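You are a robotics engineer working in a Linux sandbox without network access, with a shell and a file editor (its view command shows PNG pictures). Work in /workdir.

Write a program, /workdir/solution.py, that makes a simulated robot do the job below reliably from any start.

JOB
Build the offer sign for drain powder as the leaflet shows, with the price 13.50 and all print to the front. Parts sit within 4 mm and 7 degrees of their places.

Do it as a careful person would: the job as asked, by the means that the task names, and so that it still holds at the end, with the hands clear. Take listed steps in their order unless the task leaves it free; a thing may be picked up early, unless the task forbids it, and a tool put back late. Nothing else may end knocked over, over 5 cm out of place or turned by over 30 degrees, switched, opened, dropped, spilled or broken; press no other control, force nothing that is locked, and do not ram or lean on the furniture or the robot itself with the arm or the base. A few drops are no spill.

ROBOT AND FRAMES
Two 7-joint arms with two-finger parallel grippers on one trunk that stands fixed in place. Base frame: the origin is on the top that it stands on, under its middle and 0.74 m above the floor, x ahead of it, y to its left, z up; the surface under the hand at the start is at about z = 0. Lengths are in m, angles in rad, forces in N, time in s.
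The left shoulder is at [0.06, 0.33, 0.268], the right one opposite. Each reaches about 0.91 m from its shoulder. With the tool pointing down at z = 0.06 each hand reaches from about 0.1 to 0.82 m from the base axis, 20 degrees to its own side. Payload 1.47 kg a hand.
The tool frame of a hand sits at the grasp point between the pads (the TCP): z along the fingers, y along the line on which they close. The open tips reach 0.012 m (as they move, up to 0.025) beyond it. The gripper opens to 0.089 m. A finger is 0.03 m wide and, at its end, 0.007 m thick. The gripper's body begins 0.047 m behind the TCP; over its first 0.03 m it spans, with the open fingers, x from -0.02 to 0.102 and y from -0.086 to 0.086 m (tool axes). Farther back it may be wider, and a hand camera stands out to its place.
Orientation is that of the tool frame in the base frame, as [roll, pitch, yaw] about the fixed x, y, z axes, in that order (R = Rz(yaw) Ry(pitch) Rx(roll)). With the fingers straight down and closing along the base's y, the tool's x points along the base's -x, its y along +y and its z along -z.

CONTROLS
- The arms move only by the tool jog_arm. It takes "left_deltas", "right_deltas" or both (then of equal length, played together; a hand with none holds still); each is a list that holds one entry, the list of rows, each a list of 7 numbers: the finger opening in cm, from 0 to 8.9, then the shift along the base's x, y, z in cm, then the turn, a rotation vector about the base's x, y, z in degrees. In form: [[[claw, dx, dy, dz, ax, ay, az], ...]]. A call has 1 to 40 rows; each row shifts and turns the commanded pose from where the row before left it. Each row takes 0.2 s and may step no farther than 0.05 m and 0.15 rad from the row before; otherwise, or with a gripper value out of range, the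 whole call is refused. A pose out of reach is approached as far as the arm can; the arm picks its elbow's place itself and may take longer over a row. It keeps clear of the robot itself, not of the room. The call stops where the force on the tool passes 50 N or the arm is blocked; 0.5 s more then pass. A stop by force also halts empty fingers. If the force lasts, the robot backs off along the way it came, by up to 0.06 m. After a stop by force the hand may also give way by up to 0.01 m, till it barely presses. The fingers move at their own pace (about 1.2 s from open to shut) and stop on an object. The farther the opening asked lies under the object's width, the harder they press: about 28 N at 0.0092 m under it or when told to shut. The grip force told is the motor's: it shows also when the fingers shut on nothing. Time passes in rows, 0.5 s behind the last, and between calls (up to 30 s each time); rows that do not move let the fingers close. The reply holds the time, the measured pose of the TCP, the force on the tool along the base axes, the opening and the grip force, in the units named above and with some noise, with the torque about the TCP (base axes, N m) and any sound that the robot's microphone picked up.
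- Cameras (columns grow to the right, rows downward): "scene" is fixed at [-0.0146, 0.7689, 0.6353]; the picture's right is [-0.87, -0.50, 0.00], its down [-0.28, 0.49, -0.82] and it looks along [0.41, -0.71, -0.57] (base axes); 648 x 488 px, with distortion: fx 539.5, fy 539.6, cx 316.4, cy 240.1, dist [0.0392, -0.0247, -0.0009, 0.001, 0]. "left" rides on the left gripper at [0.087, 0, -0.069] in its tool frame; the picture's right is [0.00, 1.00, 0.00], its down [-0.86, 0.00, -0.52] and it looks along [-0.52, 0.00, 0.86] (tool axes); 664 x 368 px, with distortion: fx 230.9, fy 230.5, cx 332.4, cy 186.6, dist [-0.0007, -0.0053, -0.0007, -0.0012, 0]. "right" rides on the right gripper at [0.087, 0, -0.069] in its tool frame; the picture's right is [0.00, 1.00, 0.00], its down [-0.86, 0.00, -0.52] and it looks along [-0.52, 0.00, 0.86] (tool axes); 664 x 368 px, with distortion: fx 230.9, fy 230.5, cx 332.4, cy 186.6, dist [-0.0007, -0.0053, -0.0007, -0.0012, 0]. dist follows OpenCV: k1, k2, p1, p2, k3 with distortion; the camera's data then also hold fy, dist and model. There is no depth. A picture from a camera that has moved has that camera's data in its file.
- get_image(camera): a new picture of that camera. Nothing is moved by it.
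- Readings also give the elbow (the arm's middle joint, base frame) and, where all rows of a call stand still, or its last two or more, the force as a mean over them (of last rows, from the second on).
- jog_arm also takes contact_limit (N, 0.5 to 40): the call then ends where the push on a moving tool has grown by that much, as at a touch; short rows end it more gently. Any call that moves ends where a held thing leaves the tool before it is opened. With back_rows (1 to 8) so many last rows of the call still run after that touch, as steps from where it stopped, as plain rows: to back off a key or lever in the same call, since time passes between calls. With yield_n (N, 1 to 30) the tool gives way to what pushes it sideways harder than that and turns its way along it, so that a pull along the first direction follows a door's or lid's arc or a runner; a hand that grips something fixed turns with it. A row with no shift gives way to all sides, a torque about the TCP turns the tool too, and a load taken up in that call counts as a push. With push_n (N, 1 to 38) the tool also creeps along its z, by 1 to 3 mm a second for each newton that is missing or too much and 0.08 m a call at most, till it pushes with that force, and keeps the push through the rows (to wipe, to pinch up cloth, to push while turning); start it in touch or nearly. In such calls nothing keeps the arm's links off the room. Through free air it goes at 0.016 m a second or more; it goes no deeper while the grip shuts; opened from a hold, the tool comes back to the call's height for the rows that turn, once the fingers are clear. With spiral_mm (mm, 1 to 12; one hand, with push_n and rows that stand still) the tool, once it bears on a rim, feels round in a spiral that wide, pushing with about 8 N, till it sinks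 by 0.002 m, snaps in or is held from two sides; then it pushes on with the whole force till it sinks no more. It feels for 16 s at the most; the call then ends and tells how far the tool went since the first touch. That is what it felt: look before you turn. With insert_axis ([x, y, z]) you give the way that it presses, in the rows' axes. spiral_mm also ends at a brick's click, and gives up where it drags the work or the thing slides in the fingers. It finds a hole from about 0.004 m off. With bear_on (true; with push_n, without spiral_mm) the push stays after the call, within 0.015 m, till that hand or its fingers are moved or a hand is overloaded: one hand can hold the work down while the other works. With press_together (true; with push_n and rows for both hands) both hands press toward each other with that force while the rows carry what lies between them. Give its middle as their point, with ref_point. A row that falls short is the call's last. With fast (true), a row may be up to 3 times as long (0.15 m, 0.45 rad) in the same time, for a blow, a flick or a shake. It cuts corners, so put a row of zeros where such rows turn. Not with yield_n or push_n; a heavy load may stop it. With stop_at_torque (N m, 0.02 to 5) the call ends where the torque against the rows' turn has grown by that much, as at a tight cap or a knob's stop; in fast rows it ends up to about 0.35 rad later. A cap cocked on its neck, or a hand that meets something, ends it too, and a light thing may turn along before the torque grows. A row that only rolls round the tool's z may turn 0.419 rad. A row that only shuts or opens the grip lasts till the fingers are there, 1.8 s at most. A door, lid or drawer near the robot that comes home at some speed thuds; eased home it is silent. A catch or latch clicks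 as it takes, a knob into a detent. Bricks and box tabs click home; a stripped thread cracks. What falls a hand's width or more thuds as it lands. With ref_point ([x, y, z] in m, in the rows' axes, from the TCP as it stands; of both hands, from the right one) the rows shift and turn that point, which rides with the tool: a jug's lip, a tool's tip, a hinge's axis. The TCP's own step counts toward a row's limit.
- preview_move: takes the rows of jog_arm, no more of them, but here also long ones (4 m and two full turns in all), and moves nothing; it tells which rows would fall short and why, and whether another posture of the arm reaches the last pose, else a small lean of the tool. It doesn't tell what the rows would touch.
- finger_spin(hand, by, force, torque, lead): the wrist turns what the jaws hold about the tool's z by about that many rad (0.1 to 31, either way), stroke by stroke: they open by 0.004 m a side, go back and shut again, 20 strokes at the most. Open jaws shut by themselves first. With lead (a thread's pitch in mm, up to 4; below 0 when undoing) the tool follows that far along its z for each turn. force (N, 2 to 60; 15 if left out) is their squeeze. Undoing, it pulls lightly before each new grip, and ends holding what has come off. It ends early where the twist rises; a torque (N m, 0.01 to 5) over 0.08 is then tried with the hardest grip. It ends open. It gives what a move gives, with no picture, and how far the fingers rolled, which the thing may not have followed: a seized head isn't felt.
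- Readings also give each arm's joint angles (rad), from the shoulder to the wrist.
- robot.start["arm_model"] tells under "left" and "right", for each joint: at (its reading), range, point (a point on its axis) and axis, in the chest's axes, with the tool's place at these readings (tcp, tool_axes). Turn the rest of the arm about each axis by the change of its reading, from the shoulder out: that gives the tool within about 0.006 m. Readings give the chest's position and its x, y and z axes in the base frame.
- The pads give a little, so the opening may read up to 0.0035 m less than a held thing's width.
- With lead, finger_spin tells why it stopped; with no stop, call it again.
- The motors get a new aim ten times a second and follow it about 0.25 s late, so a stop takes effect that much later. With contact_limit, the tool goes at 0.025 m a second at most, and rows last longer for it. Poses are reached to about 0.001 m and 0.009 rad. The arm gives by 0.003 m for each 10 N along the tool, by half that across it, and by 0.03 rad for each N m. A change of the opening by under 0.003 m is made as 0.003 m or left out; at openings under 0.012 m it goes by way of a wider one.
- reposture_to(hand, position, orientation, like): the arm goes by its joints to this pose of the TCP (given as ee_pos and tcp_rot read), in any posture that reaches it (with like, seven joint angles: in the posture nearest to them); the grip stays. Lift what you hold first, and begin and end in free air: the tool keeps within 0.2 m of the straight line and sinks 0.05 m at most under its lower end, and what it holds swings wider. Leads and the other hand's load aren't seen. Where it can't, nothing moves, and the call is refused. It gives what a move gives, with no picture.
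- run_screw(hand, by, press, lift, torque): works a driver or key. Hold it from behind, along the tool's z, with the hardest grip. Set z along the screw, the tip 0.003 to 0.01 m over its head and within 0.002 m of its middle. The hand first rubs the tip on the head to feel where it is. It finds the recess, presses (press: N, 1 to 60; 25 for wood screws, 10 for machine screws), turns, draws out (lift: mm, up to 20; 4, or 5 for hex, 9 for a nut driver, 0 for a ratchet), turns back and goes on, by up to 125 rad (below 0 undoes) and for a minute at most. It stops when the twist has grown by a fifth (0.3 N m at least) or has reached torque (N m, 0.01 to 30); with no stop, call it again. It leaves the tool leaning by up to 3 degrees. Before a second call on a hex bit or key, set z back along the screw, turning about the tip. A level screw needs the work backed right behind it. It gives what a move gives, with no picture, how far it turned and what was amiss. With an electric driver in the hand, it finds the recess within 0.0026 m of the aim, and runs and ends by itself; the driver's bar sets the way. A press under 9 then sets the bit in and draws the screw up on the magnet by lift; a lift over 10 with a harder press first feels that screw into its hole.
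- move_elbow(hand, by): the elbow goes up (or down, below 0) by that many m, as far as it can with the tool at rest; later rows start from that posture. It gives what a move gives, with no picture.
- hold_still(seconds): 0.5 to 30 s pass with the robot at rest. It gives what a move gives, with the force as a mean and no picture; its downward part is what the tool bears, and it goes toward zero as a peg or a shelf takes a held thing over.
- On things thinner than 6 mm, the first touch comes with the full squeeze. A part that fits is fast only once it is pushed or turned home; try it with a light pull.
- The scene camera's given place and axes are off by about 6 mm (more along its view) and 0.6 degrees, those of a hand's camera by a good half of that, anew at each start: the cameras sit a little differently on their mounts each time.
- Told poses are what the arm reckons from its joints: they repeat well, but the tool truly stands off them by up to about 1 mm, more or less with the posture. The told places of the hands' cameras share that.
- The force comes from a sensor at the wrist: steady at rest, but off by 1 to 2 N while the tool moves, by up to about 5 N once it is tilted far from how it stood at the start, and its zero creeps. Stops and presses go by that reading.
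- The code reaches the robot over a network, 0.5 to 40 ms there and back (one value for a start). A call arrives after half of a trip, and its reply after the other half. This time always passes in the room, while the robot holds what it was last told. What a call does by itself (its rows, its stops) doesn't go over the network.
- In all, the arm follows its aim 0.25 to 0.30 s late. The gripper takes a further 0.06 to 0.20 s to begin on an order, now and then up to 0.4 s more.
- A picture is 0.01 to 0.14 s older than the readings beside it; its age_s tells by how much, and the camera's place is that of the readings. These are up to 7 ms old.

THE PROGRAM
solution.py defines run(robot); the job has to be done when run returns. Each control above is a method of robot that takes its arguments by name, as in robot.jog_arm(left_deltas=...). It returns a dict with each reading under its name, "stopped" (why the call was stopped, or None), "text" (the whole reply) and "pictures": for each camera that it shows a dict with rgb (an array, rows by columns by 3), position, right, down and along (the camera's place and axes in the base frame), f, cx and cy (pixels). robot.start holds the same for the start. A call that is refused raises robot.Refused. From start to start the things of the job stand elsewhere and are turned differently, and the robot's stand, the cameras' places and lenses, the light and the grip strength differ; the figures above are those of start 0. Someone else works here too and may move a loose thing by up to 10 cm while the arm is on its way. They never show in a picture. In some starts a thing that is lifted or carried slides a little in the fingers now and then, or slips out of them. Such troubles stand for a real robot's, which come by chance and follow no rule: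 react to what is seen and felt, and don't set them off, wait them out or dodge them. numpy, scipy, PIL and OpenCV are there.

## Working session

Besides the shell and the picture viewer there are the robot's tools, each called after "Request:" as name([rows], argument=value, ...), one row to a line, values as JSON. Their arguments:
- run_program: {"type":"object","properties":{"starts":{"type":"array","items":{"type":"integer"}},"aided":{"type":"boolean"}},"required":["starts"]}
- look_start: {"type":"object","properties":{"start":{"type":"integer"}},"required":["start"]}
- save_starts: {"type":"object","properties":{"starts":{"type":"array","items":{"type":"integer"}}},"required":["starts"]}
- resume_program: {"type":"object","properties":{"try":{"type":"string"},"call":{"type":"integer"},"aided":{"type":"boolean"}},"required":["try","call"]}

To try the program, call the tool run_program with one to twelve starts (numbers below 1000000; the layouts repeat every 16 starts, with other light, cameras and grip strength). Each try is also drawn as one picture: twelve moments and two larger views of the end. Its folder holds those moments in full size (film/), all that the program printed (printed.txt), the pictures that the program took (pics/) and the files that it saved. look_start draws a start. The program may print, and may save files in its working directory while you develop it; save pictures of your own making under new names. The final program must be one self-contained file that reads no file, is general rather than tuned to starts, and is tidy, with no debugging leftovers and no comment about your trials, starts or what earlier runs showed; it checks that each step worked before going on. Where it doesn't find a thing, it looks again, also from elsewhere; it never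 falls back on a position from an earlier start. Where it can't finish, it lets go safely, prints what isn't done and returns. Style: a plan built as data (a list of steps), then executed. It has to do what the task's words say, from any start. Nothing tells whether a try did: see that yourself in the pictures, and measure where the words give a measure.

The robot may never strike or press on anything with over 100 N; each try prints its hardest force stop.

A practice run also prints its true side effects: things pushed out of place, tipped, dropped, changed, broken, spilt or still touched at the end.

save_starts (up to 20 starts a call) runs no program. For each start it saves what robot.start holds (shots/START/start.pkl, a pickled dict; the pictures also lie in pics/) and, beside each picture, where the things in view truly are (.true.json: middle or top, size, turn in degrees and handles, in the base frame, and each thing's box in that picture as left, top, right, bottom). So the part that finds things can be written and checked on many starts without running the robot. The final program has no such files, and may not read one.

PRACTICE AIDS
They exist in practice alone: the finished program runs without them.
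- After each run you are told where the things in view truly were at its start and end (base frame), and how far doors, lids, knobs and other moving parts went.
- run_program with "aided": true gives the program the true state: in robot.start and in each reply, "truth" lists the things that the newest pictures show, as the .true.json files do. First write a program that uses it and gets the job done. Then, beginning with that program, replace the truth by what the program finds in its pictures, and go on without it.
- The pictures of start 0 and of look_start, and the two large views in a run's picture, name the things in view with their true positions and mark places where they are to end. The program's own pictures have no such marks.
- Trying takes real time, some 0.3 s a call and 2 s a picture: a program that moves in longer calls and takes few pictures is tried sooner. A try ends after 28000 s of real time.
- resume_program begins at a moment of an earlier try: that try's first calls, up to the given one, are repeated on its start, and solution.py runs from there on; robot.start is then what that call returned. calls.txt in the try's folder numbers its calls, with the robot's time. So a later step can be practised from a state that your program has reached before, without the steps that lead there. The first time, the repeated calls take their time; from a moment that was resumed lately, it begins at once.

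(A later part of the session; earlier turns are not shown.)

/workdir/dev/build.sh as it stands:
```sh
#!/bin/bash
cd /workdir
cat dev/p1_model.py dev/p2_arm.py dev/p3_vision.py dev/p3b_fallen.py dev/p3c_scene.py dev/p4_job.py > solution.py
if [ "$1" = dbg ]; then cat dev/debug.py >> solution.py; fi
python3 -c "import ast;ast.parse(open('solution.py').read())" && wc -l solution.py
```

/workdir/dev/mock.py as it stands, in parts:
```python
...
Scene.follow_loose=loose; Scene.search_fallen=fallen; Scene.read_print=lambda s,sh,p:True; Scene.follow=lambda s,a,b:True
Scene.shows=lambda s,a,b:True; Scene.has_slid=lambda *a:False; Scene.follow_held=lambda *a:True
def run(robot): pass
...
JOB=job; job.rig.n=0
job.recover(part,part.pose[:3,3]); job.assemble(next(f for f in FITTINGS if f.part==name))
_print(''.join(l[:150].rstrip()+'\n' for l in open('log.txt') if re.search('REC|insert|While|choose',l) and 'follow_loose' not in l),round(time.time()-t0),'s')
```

```bash
cd /workdir; sed -i 's/^Scene.shows=lambda s,a,b:True;/Scene.shows=lambda s,a,b:True; Scene.shows_front=lambda s,a,b:True;/; s/if f.part==name))$/if f.part==name)); job.inspect()/' dev/mock.py; export OMP_NUM_THREADS=1; (timeout 280 python3 dev/mock.py runs/046_start89 160 drain_powder_card 2>&1 | tail -6 | cut -c1-140); (timeout 250 python3 dev/mock.py runs/046_start85 283 figure_1 2>&1 | tail -4| cut -c1-140); dev/build.sh; mkdir -p dev/old8; cp dev/p*_*.py dev/old8/; cp solution.py dev/old8/solution.py; grep -c DEBUG solution.py
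```

```text
   [151] free_slots REC [('card', -60, 1), ('base', 0, 1), ('card', -60, 1)] of 4
   [161] insert True [ 0. -0. -0.] t 269.2
   [183] read_print REC True 0.00 drain powder card at [ 385.4 -178.6   35.9] up [ 0. -0.  1.] err [  -8.6 -124.6   26.9] tilt 0/71
   [183] choose_hold drain powder card right shift 0 pitch 0 x -1
   [211] insert True [ 0. -0. -0.] t 269.2
 14 s
   [91] free_slots REC [('head', -63, 1), ('head', -63, 1), ('head', -24, 1)] of 7
   [102] insert True [ 0.  0. -0.] t 462.6
   [118] read_print REC True 0.00 figure 1 at [322.  -87.9 173. ] up [0. 0. 1.] err [-63.  -37.9 139. ] tilt 0/85
 13 s
2116 solution.py
0
```

Request:
run_program(starts=[101,102,103,104,105,106,107,108,109,110,111,112], aided=false)

```text
start 101: the program ran to its end; ended at 1025 s after 607 calls; force stops 0; side effects: none; picture: runs/048_start101/film.png
truly, at the start (base frame, m): sign post middle [0.205, -0.056, 0.066], turned -94.0 degrees; sign head middle [0.216, -0.392, 0.02], turned -142.0 degrees; figure one tile middle [0.449, 0.063, 0.038], turned -107.0 degrees; figure three tile middle [0.465, 0.115, 0.038], turned -107.0 degrees; figure five tile middle [0.406, 0.161, 0.038], turned -107.0 degrees; figure zero tile middle [0.358, 0.007, 0.038], turned -107.0 degrees; offer card middle [0.434, -0.487, 0.067], turned -103.0 degrees; drain powder card middle [0.387, -0.383, 0.036], turned -103.0 degrees; figure eight tile middle [0.39, 0.11, 0.038], turned -107.0 degrees; figure two tile middle [0.374, 0.058, 0.038], turned -107.0 degrees; figure seven tile middle [0.433, 0.012, 0.038], turned -107.0 degrees; figure holder middle [0.415, 0.074, 0.009], turned -107.0 degrees; sign base middle [0.32, -0.15, 0.021], turned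 -90.0 degrees; leaflet middle [0.631, -0.161, 0.133], turned -87.0 degrees; post holder middle [0.205, -0.056, 0.015], turned -94.0 degrees; card holder middle [0.407, -0.449, 0.011], turned -103.0 degrees
truly, at the end (base frame, m): sign post middle [0.332, -0.15, 0.074], turned -90.0 degrees; sign head middle [0.332, -0.15, 0.134], turned -89.0 degrees; figure one tile middle [0.322, -0.087, 0.173], turned -89.0 degrees; figure three tile middle [0.323, -0.126, 0.173], turned -89.0 degrees; figure five tile middle [0.323, -0.174, 0.173], turned -89.0 degrees; figure zero tile middle [0.324, -0.213, 0.173], turned -89.0 degrees; offer card middle [0.34, -0.15, 0.2], turned -89.0 degrees; drain powder card middle [0.28, -0.15, 0.04], turned -90.0 degrees
Done: find the parts.
Done: fit the drain powder card.
Done: fit the post.
While fitting the head: the head slid in the fingers as it was lifted.
While fitting the head: the head slid in the fingers as it was lifted.
While fitting the head: the head was not where it had been.
Done: fit the head.
Done: fit the figure 1.
Done: fit the figure 3.
Done: fit the figure 5.
While fitting the figure 0: the figure 0 did not go in.
While fitting the figure 0: the base was not where it had been.
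While fitting the figure 0: the base was not where it had been.
Done: fit the figure 0.
Done: fit the offer card.
Done: check the sign.

start 102: the program ran to its end; ended at 611 s after 390 calls; force stops 0; side effects: none; picture: runs/048_start102/film.png
truly, at the start (base frame, m): sign post middle [0.192, 0.198, 0.066], turned -99.0 degrees; sign head middle [0.121, -0.222, 0.02], turned 176.0 degrees; figure one tile middle [0.368, 0.354, 0.038], turned -85.0 degrees; figure three tile middle [0.363, 0.408, 0.038], turned -85.0 degrees; figure five tile middle [0.291, 0.428, 0.038], turned -85.0 degrees; figure zero tile middle [0.306, 0.267, 0.038], turned -85.0 degrees; offer card middle [0.387, -0.245, 0.067], turned -97.0 degrees; drain powder card middle [0.329, -0.147, 0.036], turned -97.0 degrees; leaflet middle [0.553, 0.093, 0.133], turned -94.0 degrees; figure seven tile middle [0.373, 0.3, 0.038], turned -85.0 degrees; figure eight tile middle [0.296, 0.374, 0.038], turned -85.0 degrees; figure two tile middle [0.301, 0.321, 0.038], turned -85.0 degrees; figure holder middle [0.333, 0.351, 0.009], turned -85.0 degrees; sign base middle [0.27, 0.05, 0.021], turned -90.0 degrees; card holder middle [0.356, -0.21, 0.011], turned -97.0 degrees; post holder middle [0.192, 0.198, 0.015], turned -99.0 degrees
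truly, at the end (base frame, m): sign post middle [0.282, 0.05, 0.074], turned 90.0 degrees; sign head middle [0.282, 0.05, 0.134], turned -90.0 degrees; figure one tile middle [0.273, 0.113, 0.173], turned -90.0 degrees; figure three tile middle [0.273, 0.074, 0.173], turned -90.0 degrees; figure five tile middle [0.273, 0.026, 0.173], turned -90.0 degrees; figure zero tile middle [0.273, -0.013, 0.173], turned -90.0 degrees; offer card middle [0.289, 0.051, 0.2], turned -90.0 degrees; drain powder card middle [0.23, 0.05, 0.04], turned -90.0 degrees
Done: find the parts.
Done: fit the drain powder card.
Done: fit the post.
Done: fit the head.
Done: fit the figure 1.
Done: fit the figure 3.
Done: fit the figure 5.
Done: fit the figure 0.
Done: fit the offer card.
Done: check the sign.

start 103: the program ran to its end; ended at 668 s after 432 calls; force stops 0; side effects: none; picture: runs/048_start103/film.png
truly, at the start (base frame, m): sign post middle [0.224, 0.104, 0.066], turned -102.0 degrees; sign head middle [0.035, -0.148, 0.02], turned 52.0 degrees; figure one tile middle [0.402, 0.175, 0.038], turned -108.0 degrees; figure three tile middle [0.419, 0.226, 0.038], turned -108.0 degrees; figure five tile middle [0.361, 0.274, 0.038], turned -108.0 degrees; figure zero tile middle [0.311, 0.119, 0.038], turned -108.0 degrees; offer card middle [0.329, -0.34, 0.067], turned -103.0 degrees; drain powder card middle [0.28, -0.237, 0.036], turned -103.0 degrees; figure seven tile middle [0.386, 0.124, 0.038], turned -108.0 degrees; figure eight tile middle [0.344, 0.222, 0.038], turned -108.0 degrees; figure two tile middle [0.327, 0.171, 0.038], turned -108.0 degrees; figure holder middle [0.369, 0.186, 0.009], turned -108.0 degrees; sign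 base middle [0.27, -0.05, 0.021], turned -90.0 degrees; leaflet middle [0.61, -0.041, 0.133], turned -94.0 degrees; post holder middle [0.224, 0.104, 0.015], turned -102.0 degrees; card holder middle [0.301, -0.304, 0.011], turned -103.0 degrees
truly, at the end (base frame, m): sign post middle [0.282, -0.05, 0.074], turned 90.0 degrees; sign head middle [0.282, -0.05, 0.134], turned -90.0 degrees; figure one tile middle [0.273, 0.013, 0.173], turned -90.0 degrees; figure three tile middle [0.273, -0.026, 0.173], turned -90.0 degrees; figure five tile middle [0.273, -0.074, 0.173], turned -90.0 degrees; figure zero tile middle [0.273, -0.113, 0.173], turned -90.0 degrees; offer card middle [0.289, -0.05, 0.2], turned -90.0 degrees; drain powder card middle [0.23, -0.05, 0.04], turned -90.0 degrees
Done: find the parts.
Done: fit the drain powder card.
Done: fit the post.
Done: fit the head.
Done: fit the figure 1.
Done: fit the figure 3.
Done: fit the figure 5.
Done: fit the figure 0.
Done: fit the offer card.
Done: check the sign.

start 104: the program ran to its end; ended at 1298 s after 778 calls; force stops 1, the hardest at 50 N; side effects: none; picture: runs/048_start104/film.png
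truly, at the start (base frame, m): sign post middle [0.188, 0.201, 0.066], turned -97.0 degrees; sign head middle [0.083, -0.141, 0.02], turned 11.0 degrees; figure one tile middle [0.366, 0.261, 0.038], turned -88.0 degrees; figure three tile middle [0.364, 0.315, 0.038], turned -88.0 degrees; figure five tile middle [0.293, 0.339, 0.038], turned -88.0 degrees; figure zero tile middle [0.299, 0.177, 0.038], turned -88.0 degrees; offer card middle [0.335, -0.263, 0.067], turned -106.0 degrees; drain powder card middle [0.292, -0.157, 0.036], turned -106.0 degrees; leaflet middle [0.51, 0.058, 0.133], turned -91.0 degrees; figure eight tile middle [0.295, 0.285, 0.038], turned -88.0 degrees; figure holder middle [0.331, 0.26, 0.009], turned -88.0 degrees; figure seven tile middle [0.368, 0.207, 0.038], turned -88.0 degrees; card holder middle [0.309, -0.225, 0.011], turned -106.0 degrees; figure two tile middle [0.297, 0.231, 0.038], turned -88.0 degrees; sign base middle [0.22, 0.05, 0.021], turned -90.0 degrees; floor cleaner card middle [0.259, -0.273, 0.036], turned -106.0 degrees
truly, at the end (base frame, m): sign post middle [0.232, 0.05, 0.074], turned -90.0 degrees; sign head middle [0.232, 0.05, 0.134], turned -90.0 degrees; figure one tile middle [0.223, 0.113, 0.173], turned -90.0 degrees; figure three tile middle [0.222, 0.074, 0.173], turned -90.0 degrees; figure five tile middle [0.223, 0.026, 0.173], turned -90.0 degrees; figure zero tile middle [0.223, -0.013, 0.173], turned -90.0 degrees; offer card middle [0.24, 0.05, 0.2], turned -90.0 degrees; drain powder card middle [0.179, 0.05, 0.04], turned -90.0 degrees
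Done: find the parts.
Done: fit the drain powder card.
While fitting the post: the right arm was stopped: stopped (right hand): the held thing left the tool; the commanded pose is now the measured one.
Done: fit the post.
While fitting the head: the head was not where it had been.
While fitting the head: the left hand was stopped: stopped in row 5 (left hand): the held thing left the tool; the commanded pose is now the measured one.
While fitting the head: the right arm was stopped: stopped (right hand): the force on the tool passed its limit at 50 N (the readings are from after the stop); the commanded pose is now the measured one.
Done: fit the head.
Done: fit the figure 1.
Done: fit the figure 3.
Done: fit the figure 5.
Done: fit the figure 0.
Done: fit the offer card.
Done: check the sign.

start 105: the program ran to its end; ended at 700 s after 444 calls; force stops 0; side effects: none; picture: runs/048_start105/film.png
truly, at the start (base frame, m): sign post middle [0.155, 0.059, 0.066], turned -72.0 degrees; sign head middle [0.149, -0.103, 0.02], turned 93.0 degrees; figure one tile middle [0.353, 0.316, 0.038], turned -103.0 degrees; figure three tile middle [0.365, 0.368, 0.038], turned -103.0 degrees; figure five tile middle [0.304, 0.411, 0.038], turned -103.0 degrees; figure zero tile middle [0.266, 0.253, 0.038], turned -103.0 degrees; offer card middle [0.463, -0.264, 0.067], turned -86.0 degrees; drain powder card middle [0.388, -0.179, 0.036], turned -86.0 degrees; figure seven tile middle [0.34, 0.263, 0.038], turned -103.0 degrees; figure two tile middle [0.278, 0.306, 0.038], turned -103.0 degrees; figure eight tile middle [0.291, 0.358, 0.038], turned -103.0 degrees; leaflet middle [0.646, 0.114, 0.133], turned -91.0 degrees; sign base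 middle [0.32, 0.0, 0.021], turned -90.0 degrees; figure holder middle [0.319, 0.324, 0.009], turned -103.0 degrees; card holder middle [0.426, -0.237, 0.011], turned -86.0 degrees; floor cleaner card middle [0.396, -0.299, 0.036], turned -86.0 degrees
truly, at the end (base frame, m): sign post middle [0.332, 0.0, 0.074], turned -90.0 degrees; sign head middle [0.332, 0.0, 0.134], turned -90.0 degrees; figure one tile middle [0.323, 0.063, 0.173], turned -90.0 degrees; figure three tile middle [0.323, 0.024, 0.173], turned -90.0 degrees; figure five tile middle [0.323, -0.024, 0.173], turned -90.0 degrees; figure zero tile middle [0.323, -0.063, 0.173], turned -90.0 degrees; offer card middle [0.339, 0.0, 0.2], turned -90.0 degrees; drain powder card middle [0.279, 0.0, 0.04], turned -90.0 degrees
Done: find the parts.
Done: fit the drain powder card.
Done: fit the post.
While fitting the head: the head was not where it had been.
Done: fit the head.
While fitting the figure 1: the left arm was stopped: stopped (left hand): the held thing left the tool; the commanded pose is now the measured one.
Done: fit the figure 1.
Done: fit the figure 3.
Done: fit the figure 5.
Done: fit the figure 0.
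Done: fit the offer card.
Done: check the sign.

start 106: the program ran to its end; ended at 824 s after 509 calls; force stops 0; side effects: none; picture: runs/048_start106/film.png
truly, at the start (base frame, m): sign post middle [0.237, 0.15, 0.066], turned -62.0 degrees; sign head middle [0.181, -0.197, 0.02], turned 105.0 degrees; figure one tile middle [0.44, 0.294, 0.038], turned -72.0 degrees; figure three tile middle [0.424, 0.346, 0.038], turned -72.0 degrees; figure five tile middle [0.349, 0.35, 0.038], turned -72.0 degrees; figure zero tile middle [0.398, 0.196, 0.038], turned -72.0 degrees; offer card middle [0.42, -0.27, 0.067], turned -106.0 degrees; drain powder card middle [0.378, -0.164, 0.036], turned -106.0 degrees; figure eight tile middle [0.365, 0.299, 0.038], turned -72.0 degrees; figure seven tile middle [0.457, 0.243, 0.038], turned -72.0 degrees; figure two tile middle [0.382, 0.247, 0.038], turned -72.0 degrees; figure holder middle [0.407, 0.284, 0.009], turned -72.0 degrees; sign base middle [0.32, 0.0, 0.021], turned -90.0 degrees; leaflet middle [0.653, 0.072, 0.133], turned -81.0 degrees; card holder middle [0.395, -0.231, 0.011], turned -106.0 degrees; floor cleaner card middle [0.344, -0.279, 0.036], turned -106.0 degrees
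truly, at the end (base frame, m): sign post middle [0.332, 0.0, 0.074], turned -90.0 degrees; sign head middle [0.332, 0.0, 0.134], turned -91.0 degrees; figure one tile middle [0.323, 0.064, 0.173], turned -91.0 degrees; figure three tile middle [0.323, 0.025, 0.173], turned -91.0 degrees; figure five tile middle [0.323, -0.024, 0.173], turned -91.0 degrees; figure zero tile middle [0.322, -0.062, 0.173], turned -91.0 degrees; offer card middle [0.344, 0.0, 0.2], turned -91.0 degrees; drain powder card middle [0.28, 0.0, 0.04], turned -90.0 degrees
Done: find the parts.
Done: fit the drain powder card.
While fitting the post: the post slid in the fingers as it was lifted.
Done: fit the post.
Done: fit the head.
Done: fit the figure 1.
Done: fit the figure 3.
Done: fit the figure 5.
While fitting the figure 0: the figure 0 did not go in.
While fitting the figure 0: the base was not where it had been.
While fitting the figure 0: the base was not where it had been.
While fitting the figure 0: the base was not where it had been.
Done: fit the figure 0.
Done: fit the offer card.
Done: check the sign.

start 107: the program ran to its end; ended at 669 s after 422 calls; force stops 0; side effects: none; picture: runs/048_start107/film.png
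truly, at the start (base frame, m): sign post middle [0.119, -0.008, 0.066], turned -74.0 degrees; sign head middle [0.208, -0.347, 0.02], turned 71.0 degrees; figure one tile middle [0.301, 0.159, 0.038], turned -85.0 degrees; figure three tile middle [0.296, 0.213, 0.038], turned -85.0 degrees; figure five tile middle [0.224, 0.234, 0.038], turned -85.0 degrees; figure zero tile middle [0.238, 0.073, 0.038], turned -85.0 degrees; offer card middle [0.387, -0.406, 0.067], turned -93.0 degrees; drain powder card middle [0.323, -0.312, 0.036], turned -93.0 degrees; figure seven tile middle [0.305, 0.106, 0.038], turned -85.0 degrees; figure two tile middle [0.233, 0.126, 0.038], turned -85.0 degrees; figure holder middle [0.266, 0.156, 0.009], turned -85.0 degrees; figure eight tile middle [0.228, 0.18, 0.038], turned -85.0 degrees; leaflet middle [0.596, -0.197, 0.133], turned -82.0 degrees; card holder middle [0.354, -0.374, 0.011], turned -93.0 degrees; floor cleaner card middle [0.316, -0.432, 0.036], turned -93.0 degrees; sign base middle [0.27, -0.15, 0.021], turned -90.0 degrees
truly, at the end (base frame, m): sign post middle [0.282, -0.15, 0.074], turned 90.0 degrees; sign head middle [0.282, -0.15, 0.134], turned -89.0 degrees; figure one tile middle [0.272, -0.087, 0.173], turned -89.0 degrees; figure three tile middle [0.273, -0.126, 0.173], turned -89.0 degrees; figure five tile middle [0.273, -0.174, 0.173], turned -89.0 degrees; figure zero tile middle [0.273, -0.213, 0.173], turned -89.0 degrees; offer card middle [0.289, -0.15, 0.2], turned -89.0 degrees; drain powder card middle [0.23, -0.15, 0.04], turned -90.0 degrees
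Done: find the parts.
Done: fit the drain powder card.
Done: fit the post.
While fitting the head: the left arm finds no way: it found no way there; nothing moved.
Done: fit the head.
Done: fit the figure 1.
Done: fit the figure 3.
Done: fit the figure 5.
While fitting the figure 0: the figure 0 did not go in.
Done: fit the figure 0.
Done: fit the offer card.
Done: check the sign.

start 108: the program ran to its end; ended at 655 s after 407 calls; force stops 0; side effects: none; picture: runs/048_start108/film.png
truly, at the start (base frame, m): sign head middle [0.175, -0.185, 0.02], turned 166.0 degrees; figure one tile middle [0.422, 0.398, 0.038], turned -72.0 degrees; figure three tile middle [0.405, 0.45, 0.038], turned -72.0 degrees; figure five tile middle [0.33, 0.453, 0.038], turned -72.0 degrees; figure zero tile middle [0.381, 0.299, 0.038], turned -72.0 degrees; offer card middle [0.486, -0.21, 0.067], turned -86.0 degrees; drain powder card middle [0.41, -0.124, 0.036], turned -86.0 degrees; leaflet middle [0.658, 0.032, 0.133], turned -87.0 degrees; figure eight tile middle [0.347, 0.402, 0.038], turned -72.0 degrees; sign base middle [0.32, 0.1, 0.021], turned -90.0 degrees; figure two tile middle [0.364, 0.351, 0.038], turned -72.0 degrees; figure seven tile middle [0.439, 0.347, 0.038], turned -72.0 degrees; card holder middle [0.449, -0.182, 0.011], turned -86.0 degrees; figure holder middle [0.389, 0.387, 0.009], turned -72.0 degrees; floor cleaner card middle [0.418, -0.244, 0.036], turned -86.0 degrees
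truly, at the end (base frame, m): sign post middle [0.332, 0.1, 0.074], turned -90.0 degrees; sign head middle [0.332, 0.1, 0.134], turned -90.0 degrees; figure one tile middle [0.323, 0.163, 0.173], turned -90.0 degrees; figure three tile middle [0.323, 0.124, 0.173], turned -90.0 degrees; figure five tile middle [0.323, 0.076, 0.173], turned -90.0 degrees; figure zero tile middle [0.323, 0.037, 0.173], turned -90.0 degrees; offer card middle [0.339, 0.1, 0.2], turned -90.0 degrees; drain powder card middle [0.279, 0.1, 0.04], turned -90.0 degrees
Done: find the parts.
Done: fit the drain powder card.
Done: fit the post.
Done: fit the head.
Done: fit the figure 1.
Done: fit the figure 3.
Done: fit the figure 5.
Done: fit the figure 0.
Done: fit the offer card.
Done: check the sign.

start 109: the program ran to its end; ended at 560 s after 361 calls; force stops 0; side effects: none; picture: runs/048_start109/film.png
truly, at the start (base frame, m): sign post middle [0.209, -0.063, 0.066], turned -88.0 degrees; sign head middle [0.109, -0.514, 0.02], turned -10.0 degrees; figure one tile middle [0.412, 0.077, 0.038], turned -75.0 degrees; figure three tile middle [0.398, 0.13, 0.038], turned -75.0 degrees; figure five tile middle [0.324, 0.137, 0.038], turned -75.0 degrees; figure zero tile middle [0.366, -0.019, 0.038], turned -75.0 degrees; offer card middle [0.446, -0.518, 0.067], turned -95.0 degrees; drain powder card middle [0.385, -0.422, 0.036], turned -95.0 degrees; floor cleaner card middle [0.373, -0.541, 0.036], turned -95.0 degrees; card holder middle [0.414, -0.485, 0.011], turned -95.0 degrees; figure two tile middle [0.352, 0.033, 0.038], turned -75.0 degrees; figure seven tile middle [0.427, 0.025, 0.038], turned -75.0 degrees; figure eight tile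 middle [0.338, 0.085, 0.038], turned -75.0 degrees; leaflet middle [0.59, -0.305, 0.133], turned -91.0 degrees; figure holder middle [0.379, 0.068, 0.009], turned -75.0 degrees; post holder middle [0.209, -0.063, 0.015], turned -88.0 degrees
truly, at the end (base frame, m): sign post middle [0.332, -0.2, 0.074], turned -90.0 degrees; sign head middle [0.332, -0.2, 0.134], turned -90.0 degrees; figure one tile middle [0.323, -0.137, 0.173], turned -90.0 degrees; figure three tile middle [0.323, -0.176, 0.173], turned -90.0 degrees; figure five tile middle [0.323, -0.224, 0.173], turned -90.0 degrees; figure zero tile middle [0.322, -0.263, 0.173], turned -90.0 degrees; offer card middle [0.339, -0.2, 0.2], turned -90.0 degrees; drain powder card middle [0.28, -0.2, 0.04], turned -90.0 degrees
Done: find the parts.
Done: fit the drain powder card.
Done: fit the post.
Done: fit the head.
Done: fit the figure 1.
Done: fit the figure 3.
Done: fit the figure 5.
Done: fit the figure 0.
Done: fit the offer card.
Done: check the sign.

start 110: the program ran to its end; ended at 721 s after 447 calls; force stops 0; side effects: none; picture: runs/048_start110/film.png
truly, at the start (base frame, m): sign post middle [0.165, 0.188, 0.066], turned -90.0 degrees; sign head middle [0.494, -0.15, 0.02], turned 91.0 degrees; figure one tile middle [0.306, 0.389, 0.038], turned -77.0 degrees; figure three tile middle [0.293, 0.441, 0.038], turned -77.0 degrees; figure five tile middle [0.219, 0.452, 0.038], turned -77.0 degrees; figure zero tile middle [0.256, 0.294, 0.038], turned -77.0 degrees; offer card middle [0.416, -0.247, 0.067], turned -79.0 degrees; drain powder card middle [0.33, -0.172, 0.036], turned -79.0 degrees; leaflet middle [0.656, 0.108, 0.133], turned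 -95.0 degrees; sign base middle [0.32, 0.05, 0.021], turned -90.0 degrees; figure seven tile middle [0.318, 0.336, 0.038], turned -77.0 degrees; figure eight tile middle [0.231, 0.399, 0.038], turned -77.0 degrees; figure two tile middle [0.244, 0.346, 0.038], turned -77.0 degrees; figure holder middle [0.272, 0.381, 0.009], turned -77.0 degrees; card holder middle [0.376, -0.224, 0.011], turned -79.0 degrees; floor cleaner card middle [0.353, -0.29, 0.036], turned -79.0 degrees
truly, at the end (base frame, m): sign post middle [0.332, 0.05, 0.074], turned 90.0 degrees; sign head middle [0.332, 0.05, 0.134], turned -90.0 degrees; figure one tile middle [0.323, 0.113, 0.173], turned -90.0 degrees; figure three tile middle [0.323, 0.074, 0.173], turned -90.0 degrees; figure five tile middle [0.323, 0.026, 0.173], turned -90.0 degrees; figure zero tile middle [0.323, -0.013, 0.173], turned -90.0 degrees; offer card middle [0.34, 0.05, 0.2], turned -90.0 degrees; drain powder card middle [0.281, 0.05, 0.04], turned -90.0 degrees
Done: find the parts.
Done: fit the drain powder card.
Done: fit the post.
Done: fit the head.
Done: fit the figure 1.
Done: fit the figure 3.
Done: fit the figure 5.
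Done: fit the figure 0.
While fitting the offer card: the offer card slid in the fingers as it was lifted.
While fitting the offer card: the offer card slid in the fingers as it was lifted.
Done: fit the offer card.
Done: check the sign.

start 111: the program ran to its end; ended at 1215 s after 743 calls; force stops 0; side effects: none; picture: runs/048_start111/film.png
truly, at the start (base frame, m): sign post middle [0.298, 0.084, 0.066], turned -111.0 degrees; sign head middle [0.177, -0.307, 0.02], turned -66.0 degrees; figure one tile middle [0.469, 0.156, 0.038], turned -84.0 degrees; figure three tile middle [0.463, 0.21, 0.038], turned -84.0 degrees; figure five tile middle [0.391, 0.229, 0.038], turned -84.0 degrees; figure zero tile middle [0.408, 0.068, 0.038], turned -84.0 degrees; offer card middle [0.479, -0.396, 0.067], turned -85.0 degrees; drain powder card middle [0.402, -0.312, 0.036], turned -85.0 degrees; figure eight tile middle [0.397, 0.176, 0.038], turned -84.0 degrees; figure two tile middle [0.402, 0.122, 0.038], turned -84.0 degrees; figure seven tile middle [0.475, 0.103, 0.038], turned -84.0 degrees; figure holder middle [0.434, 0.152, 0.009], turned -84.0 degrees; post holder middle [0.298, 0.084, 0.015], turned -111.0 degrees; sign base middle [0.32, -0.1, 0.021], turned -90.0 degrees; leaflet middle [0.627, -0.208, 0.133], turned -87.0 degrees; card holder middle [0.442, -0.369, 0.011], turned -85.0 degrees
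truly, at the end (base frame, m): sign post middle [0.332, -0.1, 0.074], turned -90.0 degrees; sign head middle [0.332, -0.1, 0.134], turned -90.0 degrees; figure one tile middle [0.323, -0.037, 0.173], turned -90.0 degrees; figure three tile middle [0.323, -0.076, 0.173], turned -90.0 degrees; figure five tile middle [0.323, -0.124, 0.173], turned -90.0 degrees; figure zero tile middle [0.323, -0.163, 0.173], turned -90.0 degrees; offer card middle [0.339, -0.099, 0.2], turned -90.0 degrees; drain powder card middle [0.28, -0.1, 0.04], turned -90.0 degrees
Done: find the parts.
Done: fit the drain powder card.
Done: fit the post.
While fitting the head: the left hand was stopped: stopped in row 5 (left hand): the held thing left the tool; the commanded pose is now the measured one.
While standing the head up: it did not come along.
Done: fit the head.
Done: fit the figure 1.
Done: fit the figure 3.
Done: fit the figure 5.
Done: fit the figure 0.
Done: fit the offer card.
Done: check the sign.

start 112: the program ran to its end; ended at 685 s after 453 calls; force stops 0; side effects: none; picture: runs/048_start112/film.png
truly, at the start (base frame, m): sign post middle [0.37, 0.211, 0.066], turned -57.0 degrees; sign head middle [0.133, -0.136, 0.02], turned -63.0 degrees; figure one tile middle [0.403, 0.403, 0.038], turned -68.0 degrees; figure three tile middle [0.382, 0.453, 0.038], turned -68.0 degrees; figure five tile middle [0.307, 0.451, 0.038], turned -68.0 degrees; figure zero tile middle [0.369, 0.301, 0.038], turned -68.0 degrees; offer card middle [0.465, -0.199, 0.067], turned -80.0 degrees; drain powder card middle [0.381, -0.123, 0.036], turned -80.0 degrees; figure seven tile middle [0.424, 0.353, 0.038], turned -68.0 degrees; figure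 eight tile middle [0.328, 0.401, 0.038], turned -68.0 degrees; figure two tile middle [0.349, 0.351, 0.038], turned -68.0 degrees; figure holder middle [0.371, 0.389, 0.009], turned -68.0 degrees; leaflet middle [0.627, 0.025, 0.133], turned -86.0 degrees; sign base middle [0.32, 0.05, 0.021], turned -90.0 degrees; post holder middle [0.37, 0.211, 0.015], turned -57.0 degrees; card holder middle [0.425, -0.176, 0.011], turned -80.0 degrees
truly, at the end (base frame, m): sign post middle [0.332, 0.05, 0.074], turned 90.0 degrees; sign head middle [0.332, 0.05, 0.134], turned -90.0 degrees; figure one tile middle [0.322, 0.113, 0.173], turned -90.0 degrees; figure three tile middle [0.322, 0.074, 0.173], turned -90.0 degrees; figure five tile middle [0.323, 0.026, 0.173], turned -90.0 degrees; figure zero tile middle [0.323, -0.013, 0.173], turned -90.0 degrees; offer card middle [0.34, 0.05, 0.2], turned -90.0 degrees; drain powder card middle [0.279, 0.05, 0.04], turned -90.0 degrees
Done: find the parts.
Done: fit the drain powder card.
Done: fit the post.
Done: fit the head.
Done: fit the figure 1.
While fitting the figure 3: the figure 3 slid in the fingers as it was lifted.
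Done: fit the figure 3.
Done: fit the figure 5.
Done: fit the figure 0.
Done: fit the offer card.
Done: check the sign.
```

```bash
cd /workdir; ls; ls runs | tail -20; cmp solution.py dev/old8/solution.py && echo same; cat dev/mont.py; ls runs/048_start104
```

```text
a.png
b.png
data
dev
m0.png
m1.png
pics
runs
shots
solution.py
start0
tab.py
047_start100
047_start93
047_start94
047_start95
047_start96
047_start97
047_start98
047_start99
048_start101
048_start102
048_start103
048_start104
048_start105
048_start106
048_start107
048_start108
048_start109
048_start110
048_start111
048_start112
same
import sys,cv2,numpy as np
# usage: mont.py out cols scale [rot] files...
out,cols,sc=sys.argv[1],int(sys.argv[2]),float(sys.argv[3])
fs=sys.argv[4:]; rot=False
if fs[0]=='rot': rot=True; fs=fs[1:]
ims=[]
for f in fs:
    im=cv2.imread(f)
    if rot and im.shape[0]==368: im=im[::-1,::-1]
    im=cv2.resize(im,None,fx=sc,fy=sc,interpolation=cv2.INTER_CUBIC if sc>=1 else cv2.INTER_AREA)
    im=(255*(im/255.)**0.75).astype(np.uint8).copy()
    cv2.putText(im,f.split('/')[-1][:-4],(4,16),0,0.55,(0,255,255),1)
    ims.append(im)
H=max(i.shape[0] for i in ims);W=max(i.shape[1] for i in ims)
rows=-(-len(ims)//cols)
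o=np.zeros((rows*H,cols*W,3),np.uint8)
for k,i in enumerate(ims): o[k//cols*H:k//cols*H+i.shape[0],k%cols*W:k%cols*W+i.shape[1]]=i
cv2.imwrite(out,o)
calls.txt
film
film.png
pics
printed.txt
solution.py
```

View /workdir/runs/048_start104/film.png

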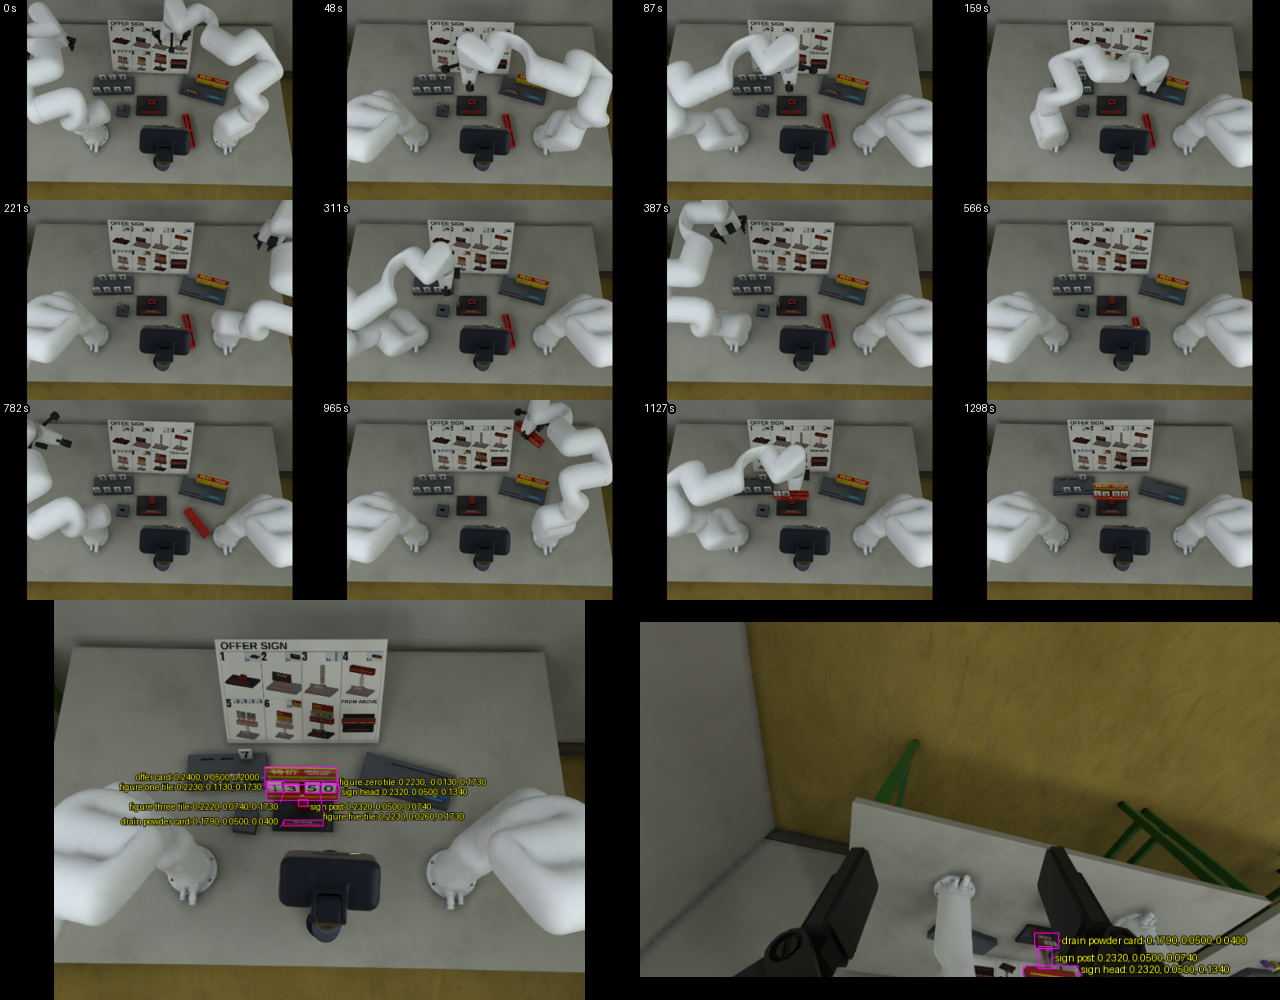

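```bash
cd /workdir; ls runs/048_start104/film; cat runs/048_start104/printed.txt; grep -n -i "force\|stop" runs/048_start104/calls.txt | head -20; wc -l runs/048_start104/calls.txt
```

```text
00_0s.png
01_48s.png
02_87s.png
03_159s.png
04_221s.png
05_311s.png
06_387s.png
07_566s.png
08_782s.png
09_965s.png
10_1127s.png
11_1298s.png
Done: find the parts.
Done: fit the drain powder card.
While fitting the post: the right arm was stopped: stopped (right hand): the held thing left the tool; the commanded pose is now the measured one.
Done: fit the post.
While fitting the head: the head was not where it had been.
While fitting the head: the left hand was stopped: stopped in row 5 (left hand): the held thing left the tool; the commanded pose is now the measured one.
While fitting the head: the right arm was stopped: stopped (right hand): the force on the tool passed its limit at 50 N (the readings are from after the stop); the commanded pose is now the measured one.
Done: fit the head.
Done: fit the figure 1.
Done: fit the figure 3.
Done: fit the figure 5.
Done: fit the figure 0.
Done: fit the offer card.
Done: check the sign.
778 runs/048_start104/calls.txt
```

```bash
cd /workdir; cut -c1-200 runs/048_start104/calls.txt | sed -n 250,480p | awk '{print substr($0,1,150)}' | grep -v "jog_arm\|preview" | head -120; python3 - <<'E'
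import cv2,numpy as np
ims=[]
for s in range(101,113):
    im=cv2.imread(f'/workdir/runs/048_start{s}/film.png')[600:1000,54:586].copy()
    cv2.putText(im,str(s),(5,25),0,0.8,(0,255,255),2)
    ims.append(im)
for k in range(2):
    cv2.imwrite(f'/workdir/m{k}.png',np.vstack([np.hstack(ims[6*k+3*r:6*k+3*r+3]) for r in range(2)]))
E
```

```text
251 438.7 s get_image
252 440.9 s reposture_to
254 441.6 s get_image
256 446.9 s reposture_to
257 448.7 s reposture_to
258 450.3 s reposture_to
259 452.7 s reposture_to
261 456.1 s reposture_to
262 458.4 s reposture_to
263 460.0 s reposture_to
264 462.4 s reposture_to
265 463.9 s reposture_to
266 465.7 s reposture_to
287 505.8 s reposture_to
288 508.2 s reposture_to
289 510.5 s reposture_to
290 512.0 s reposture_to
291 514.5 s reposture_to
293 518.7 s reposture_to
294 520.3 s reposture_to
295 522.7 s reposture_to
296 524.2 s reposture_to
297 526.6 s reposture_to
299 528.2 s get_image
300 530.2 s reposture_to
302 531.0 s get_image
303 533.5 s reposture_to
305 534.3 s get_image
306 537.2 s reposture_to
307 540.0 s reposture_to
309 540.8 s get_image
311 545.2 s reposture_to
312 546.2 s reposture_to
315 547.0 s get_image
318 553.3 s get_image
320 558.2 s reposture_to
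321 560.0 s reposture_to
322 561.8 s reposture_to
323 564.2 s reposture_to
324 565.9 s reposture_to
326 568.6 s reposture_to
327 570.0 s reposture_to
328 572.3 s reposture_to
329 574.7 s reposture_to
330 577.0 s reposture_to
332 577.8 s get_image
333 581.3 s reposture_to
335 582.0 s get_image
337 600.1 s reposture_to
338 602.5 s reposture_to
339 604.0 s reposture_to
340 606.4 s reposture_to
341 607.9 s reposture_to
342 609.6 s reposture_to
344 613.1 s reposture_to
345 614.6 s reposture_to
346 617.0 s reposture_to
347 618.7 s reposture_to
348 621.1 s reposture_to
349 622.9 s reposture_to
352 623.7 s get_image
355 630.0 s get_image
369 663.8 s reposture_to
370 664.8 s reposture_to
373 665.6 s get_image
376 671.9 s get_image
380 676.7 s get_image
382 678.9 s get_image
386 685.5 s reposture_to
388 686.2 s get_image
389 687.7 s reposture_to
391 688.5 s get_image
392 690.5 s reposture_to
394 691.3 s get_image
395 695.4 s reposture_to
396 697.8 s reposture_to
397 699.4 s reposture_to
398 700.9 s reposture_to
399 702.6 s reposture_to
401 706.9 s reposture_to
402 708.5 s reposture_to
403 710.2 s reposture_to
404 712.6 s reposture_to
405 714.2 s reposture_to
407 715.8 s get_image
408 719.8 s reposture_to
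410 720.5 s get_image
411 723.0 s reposture_to
413 723.8 s get_image
414 727.4 s reposture_to
416 728.1 s get_image
417 742.9 s reposture_to
418 745.4 s reposture_to
419 747.5 s reposture_to
420 748.4 s reposture_to
422 749.2 s get_image
424 752.2 s reposture_to
425 753.1 s reposture_to
427 753.9 s get_image
429 756.7 s reposture_to
430 757.6 s reposture_to
432 758.4 s get_image
435 765.2 s reposture_to
436 767.6 s reposture_to
437 769.1 s reposture_to
438 771.4 s reposture_to
439 773.0 s reposture_to
440 774.6 s reposture_to
442 778.8 s reposture_to
443 780.2 s reposture_to
444 782.5 s reposture_to
445 784.7 s reposture_to
446 786.5 s reposture_to
447 788.2 s reposture_to
464 826.8 s reposture_to
465 828.4 s reposture_to
466 830.8 s reposture_to
467 832.5 s reposture_to
468 834.2 s reposture_to
470 837.7 s reposture_to
```

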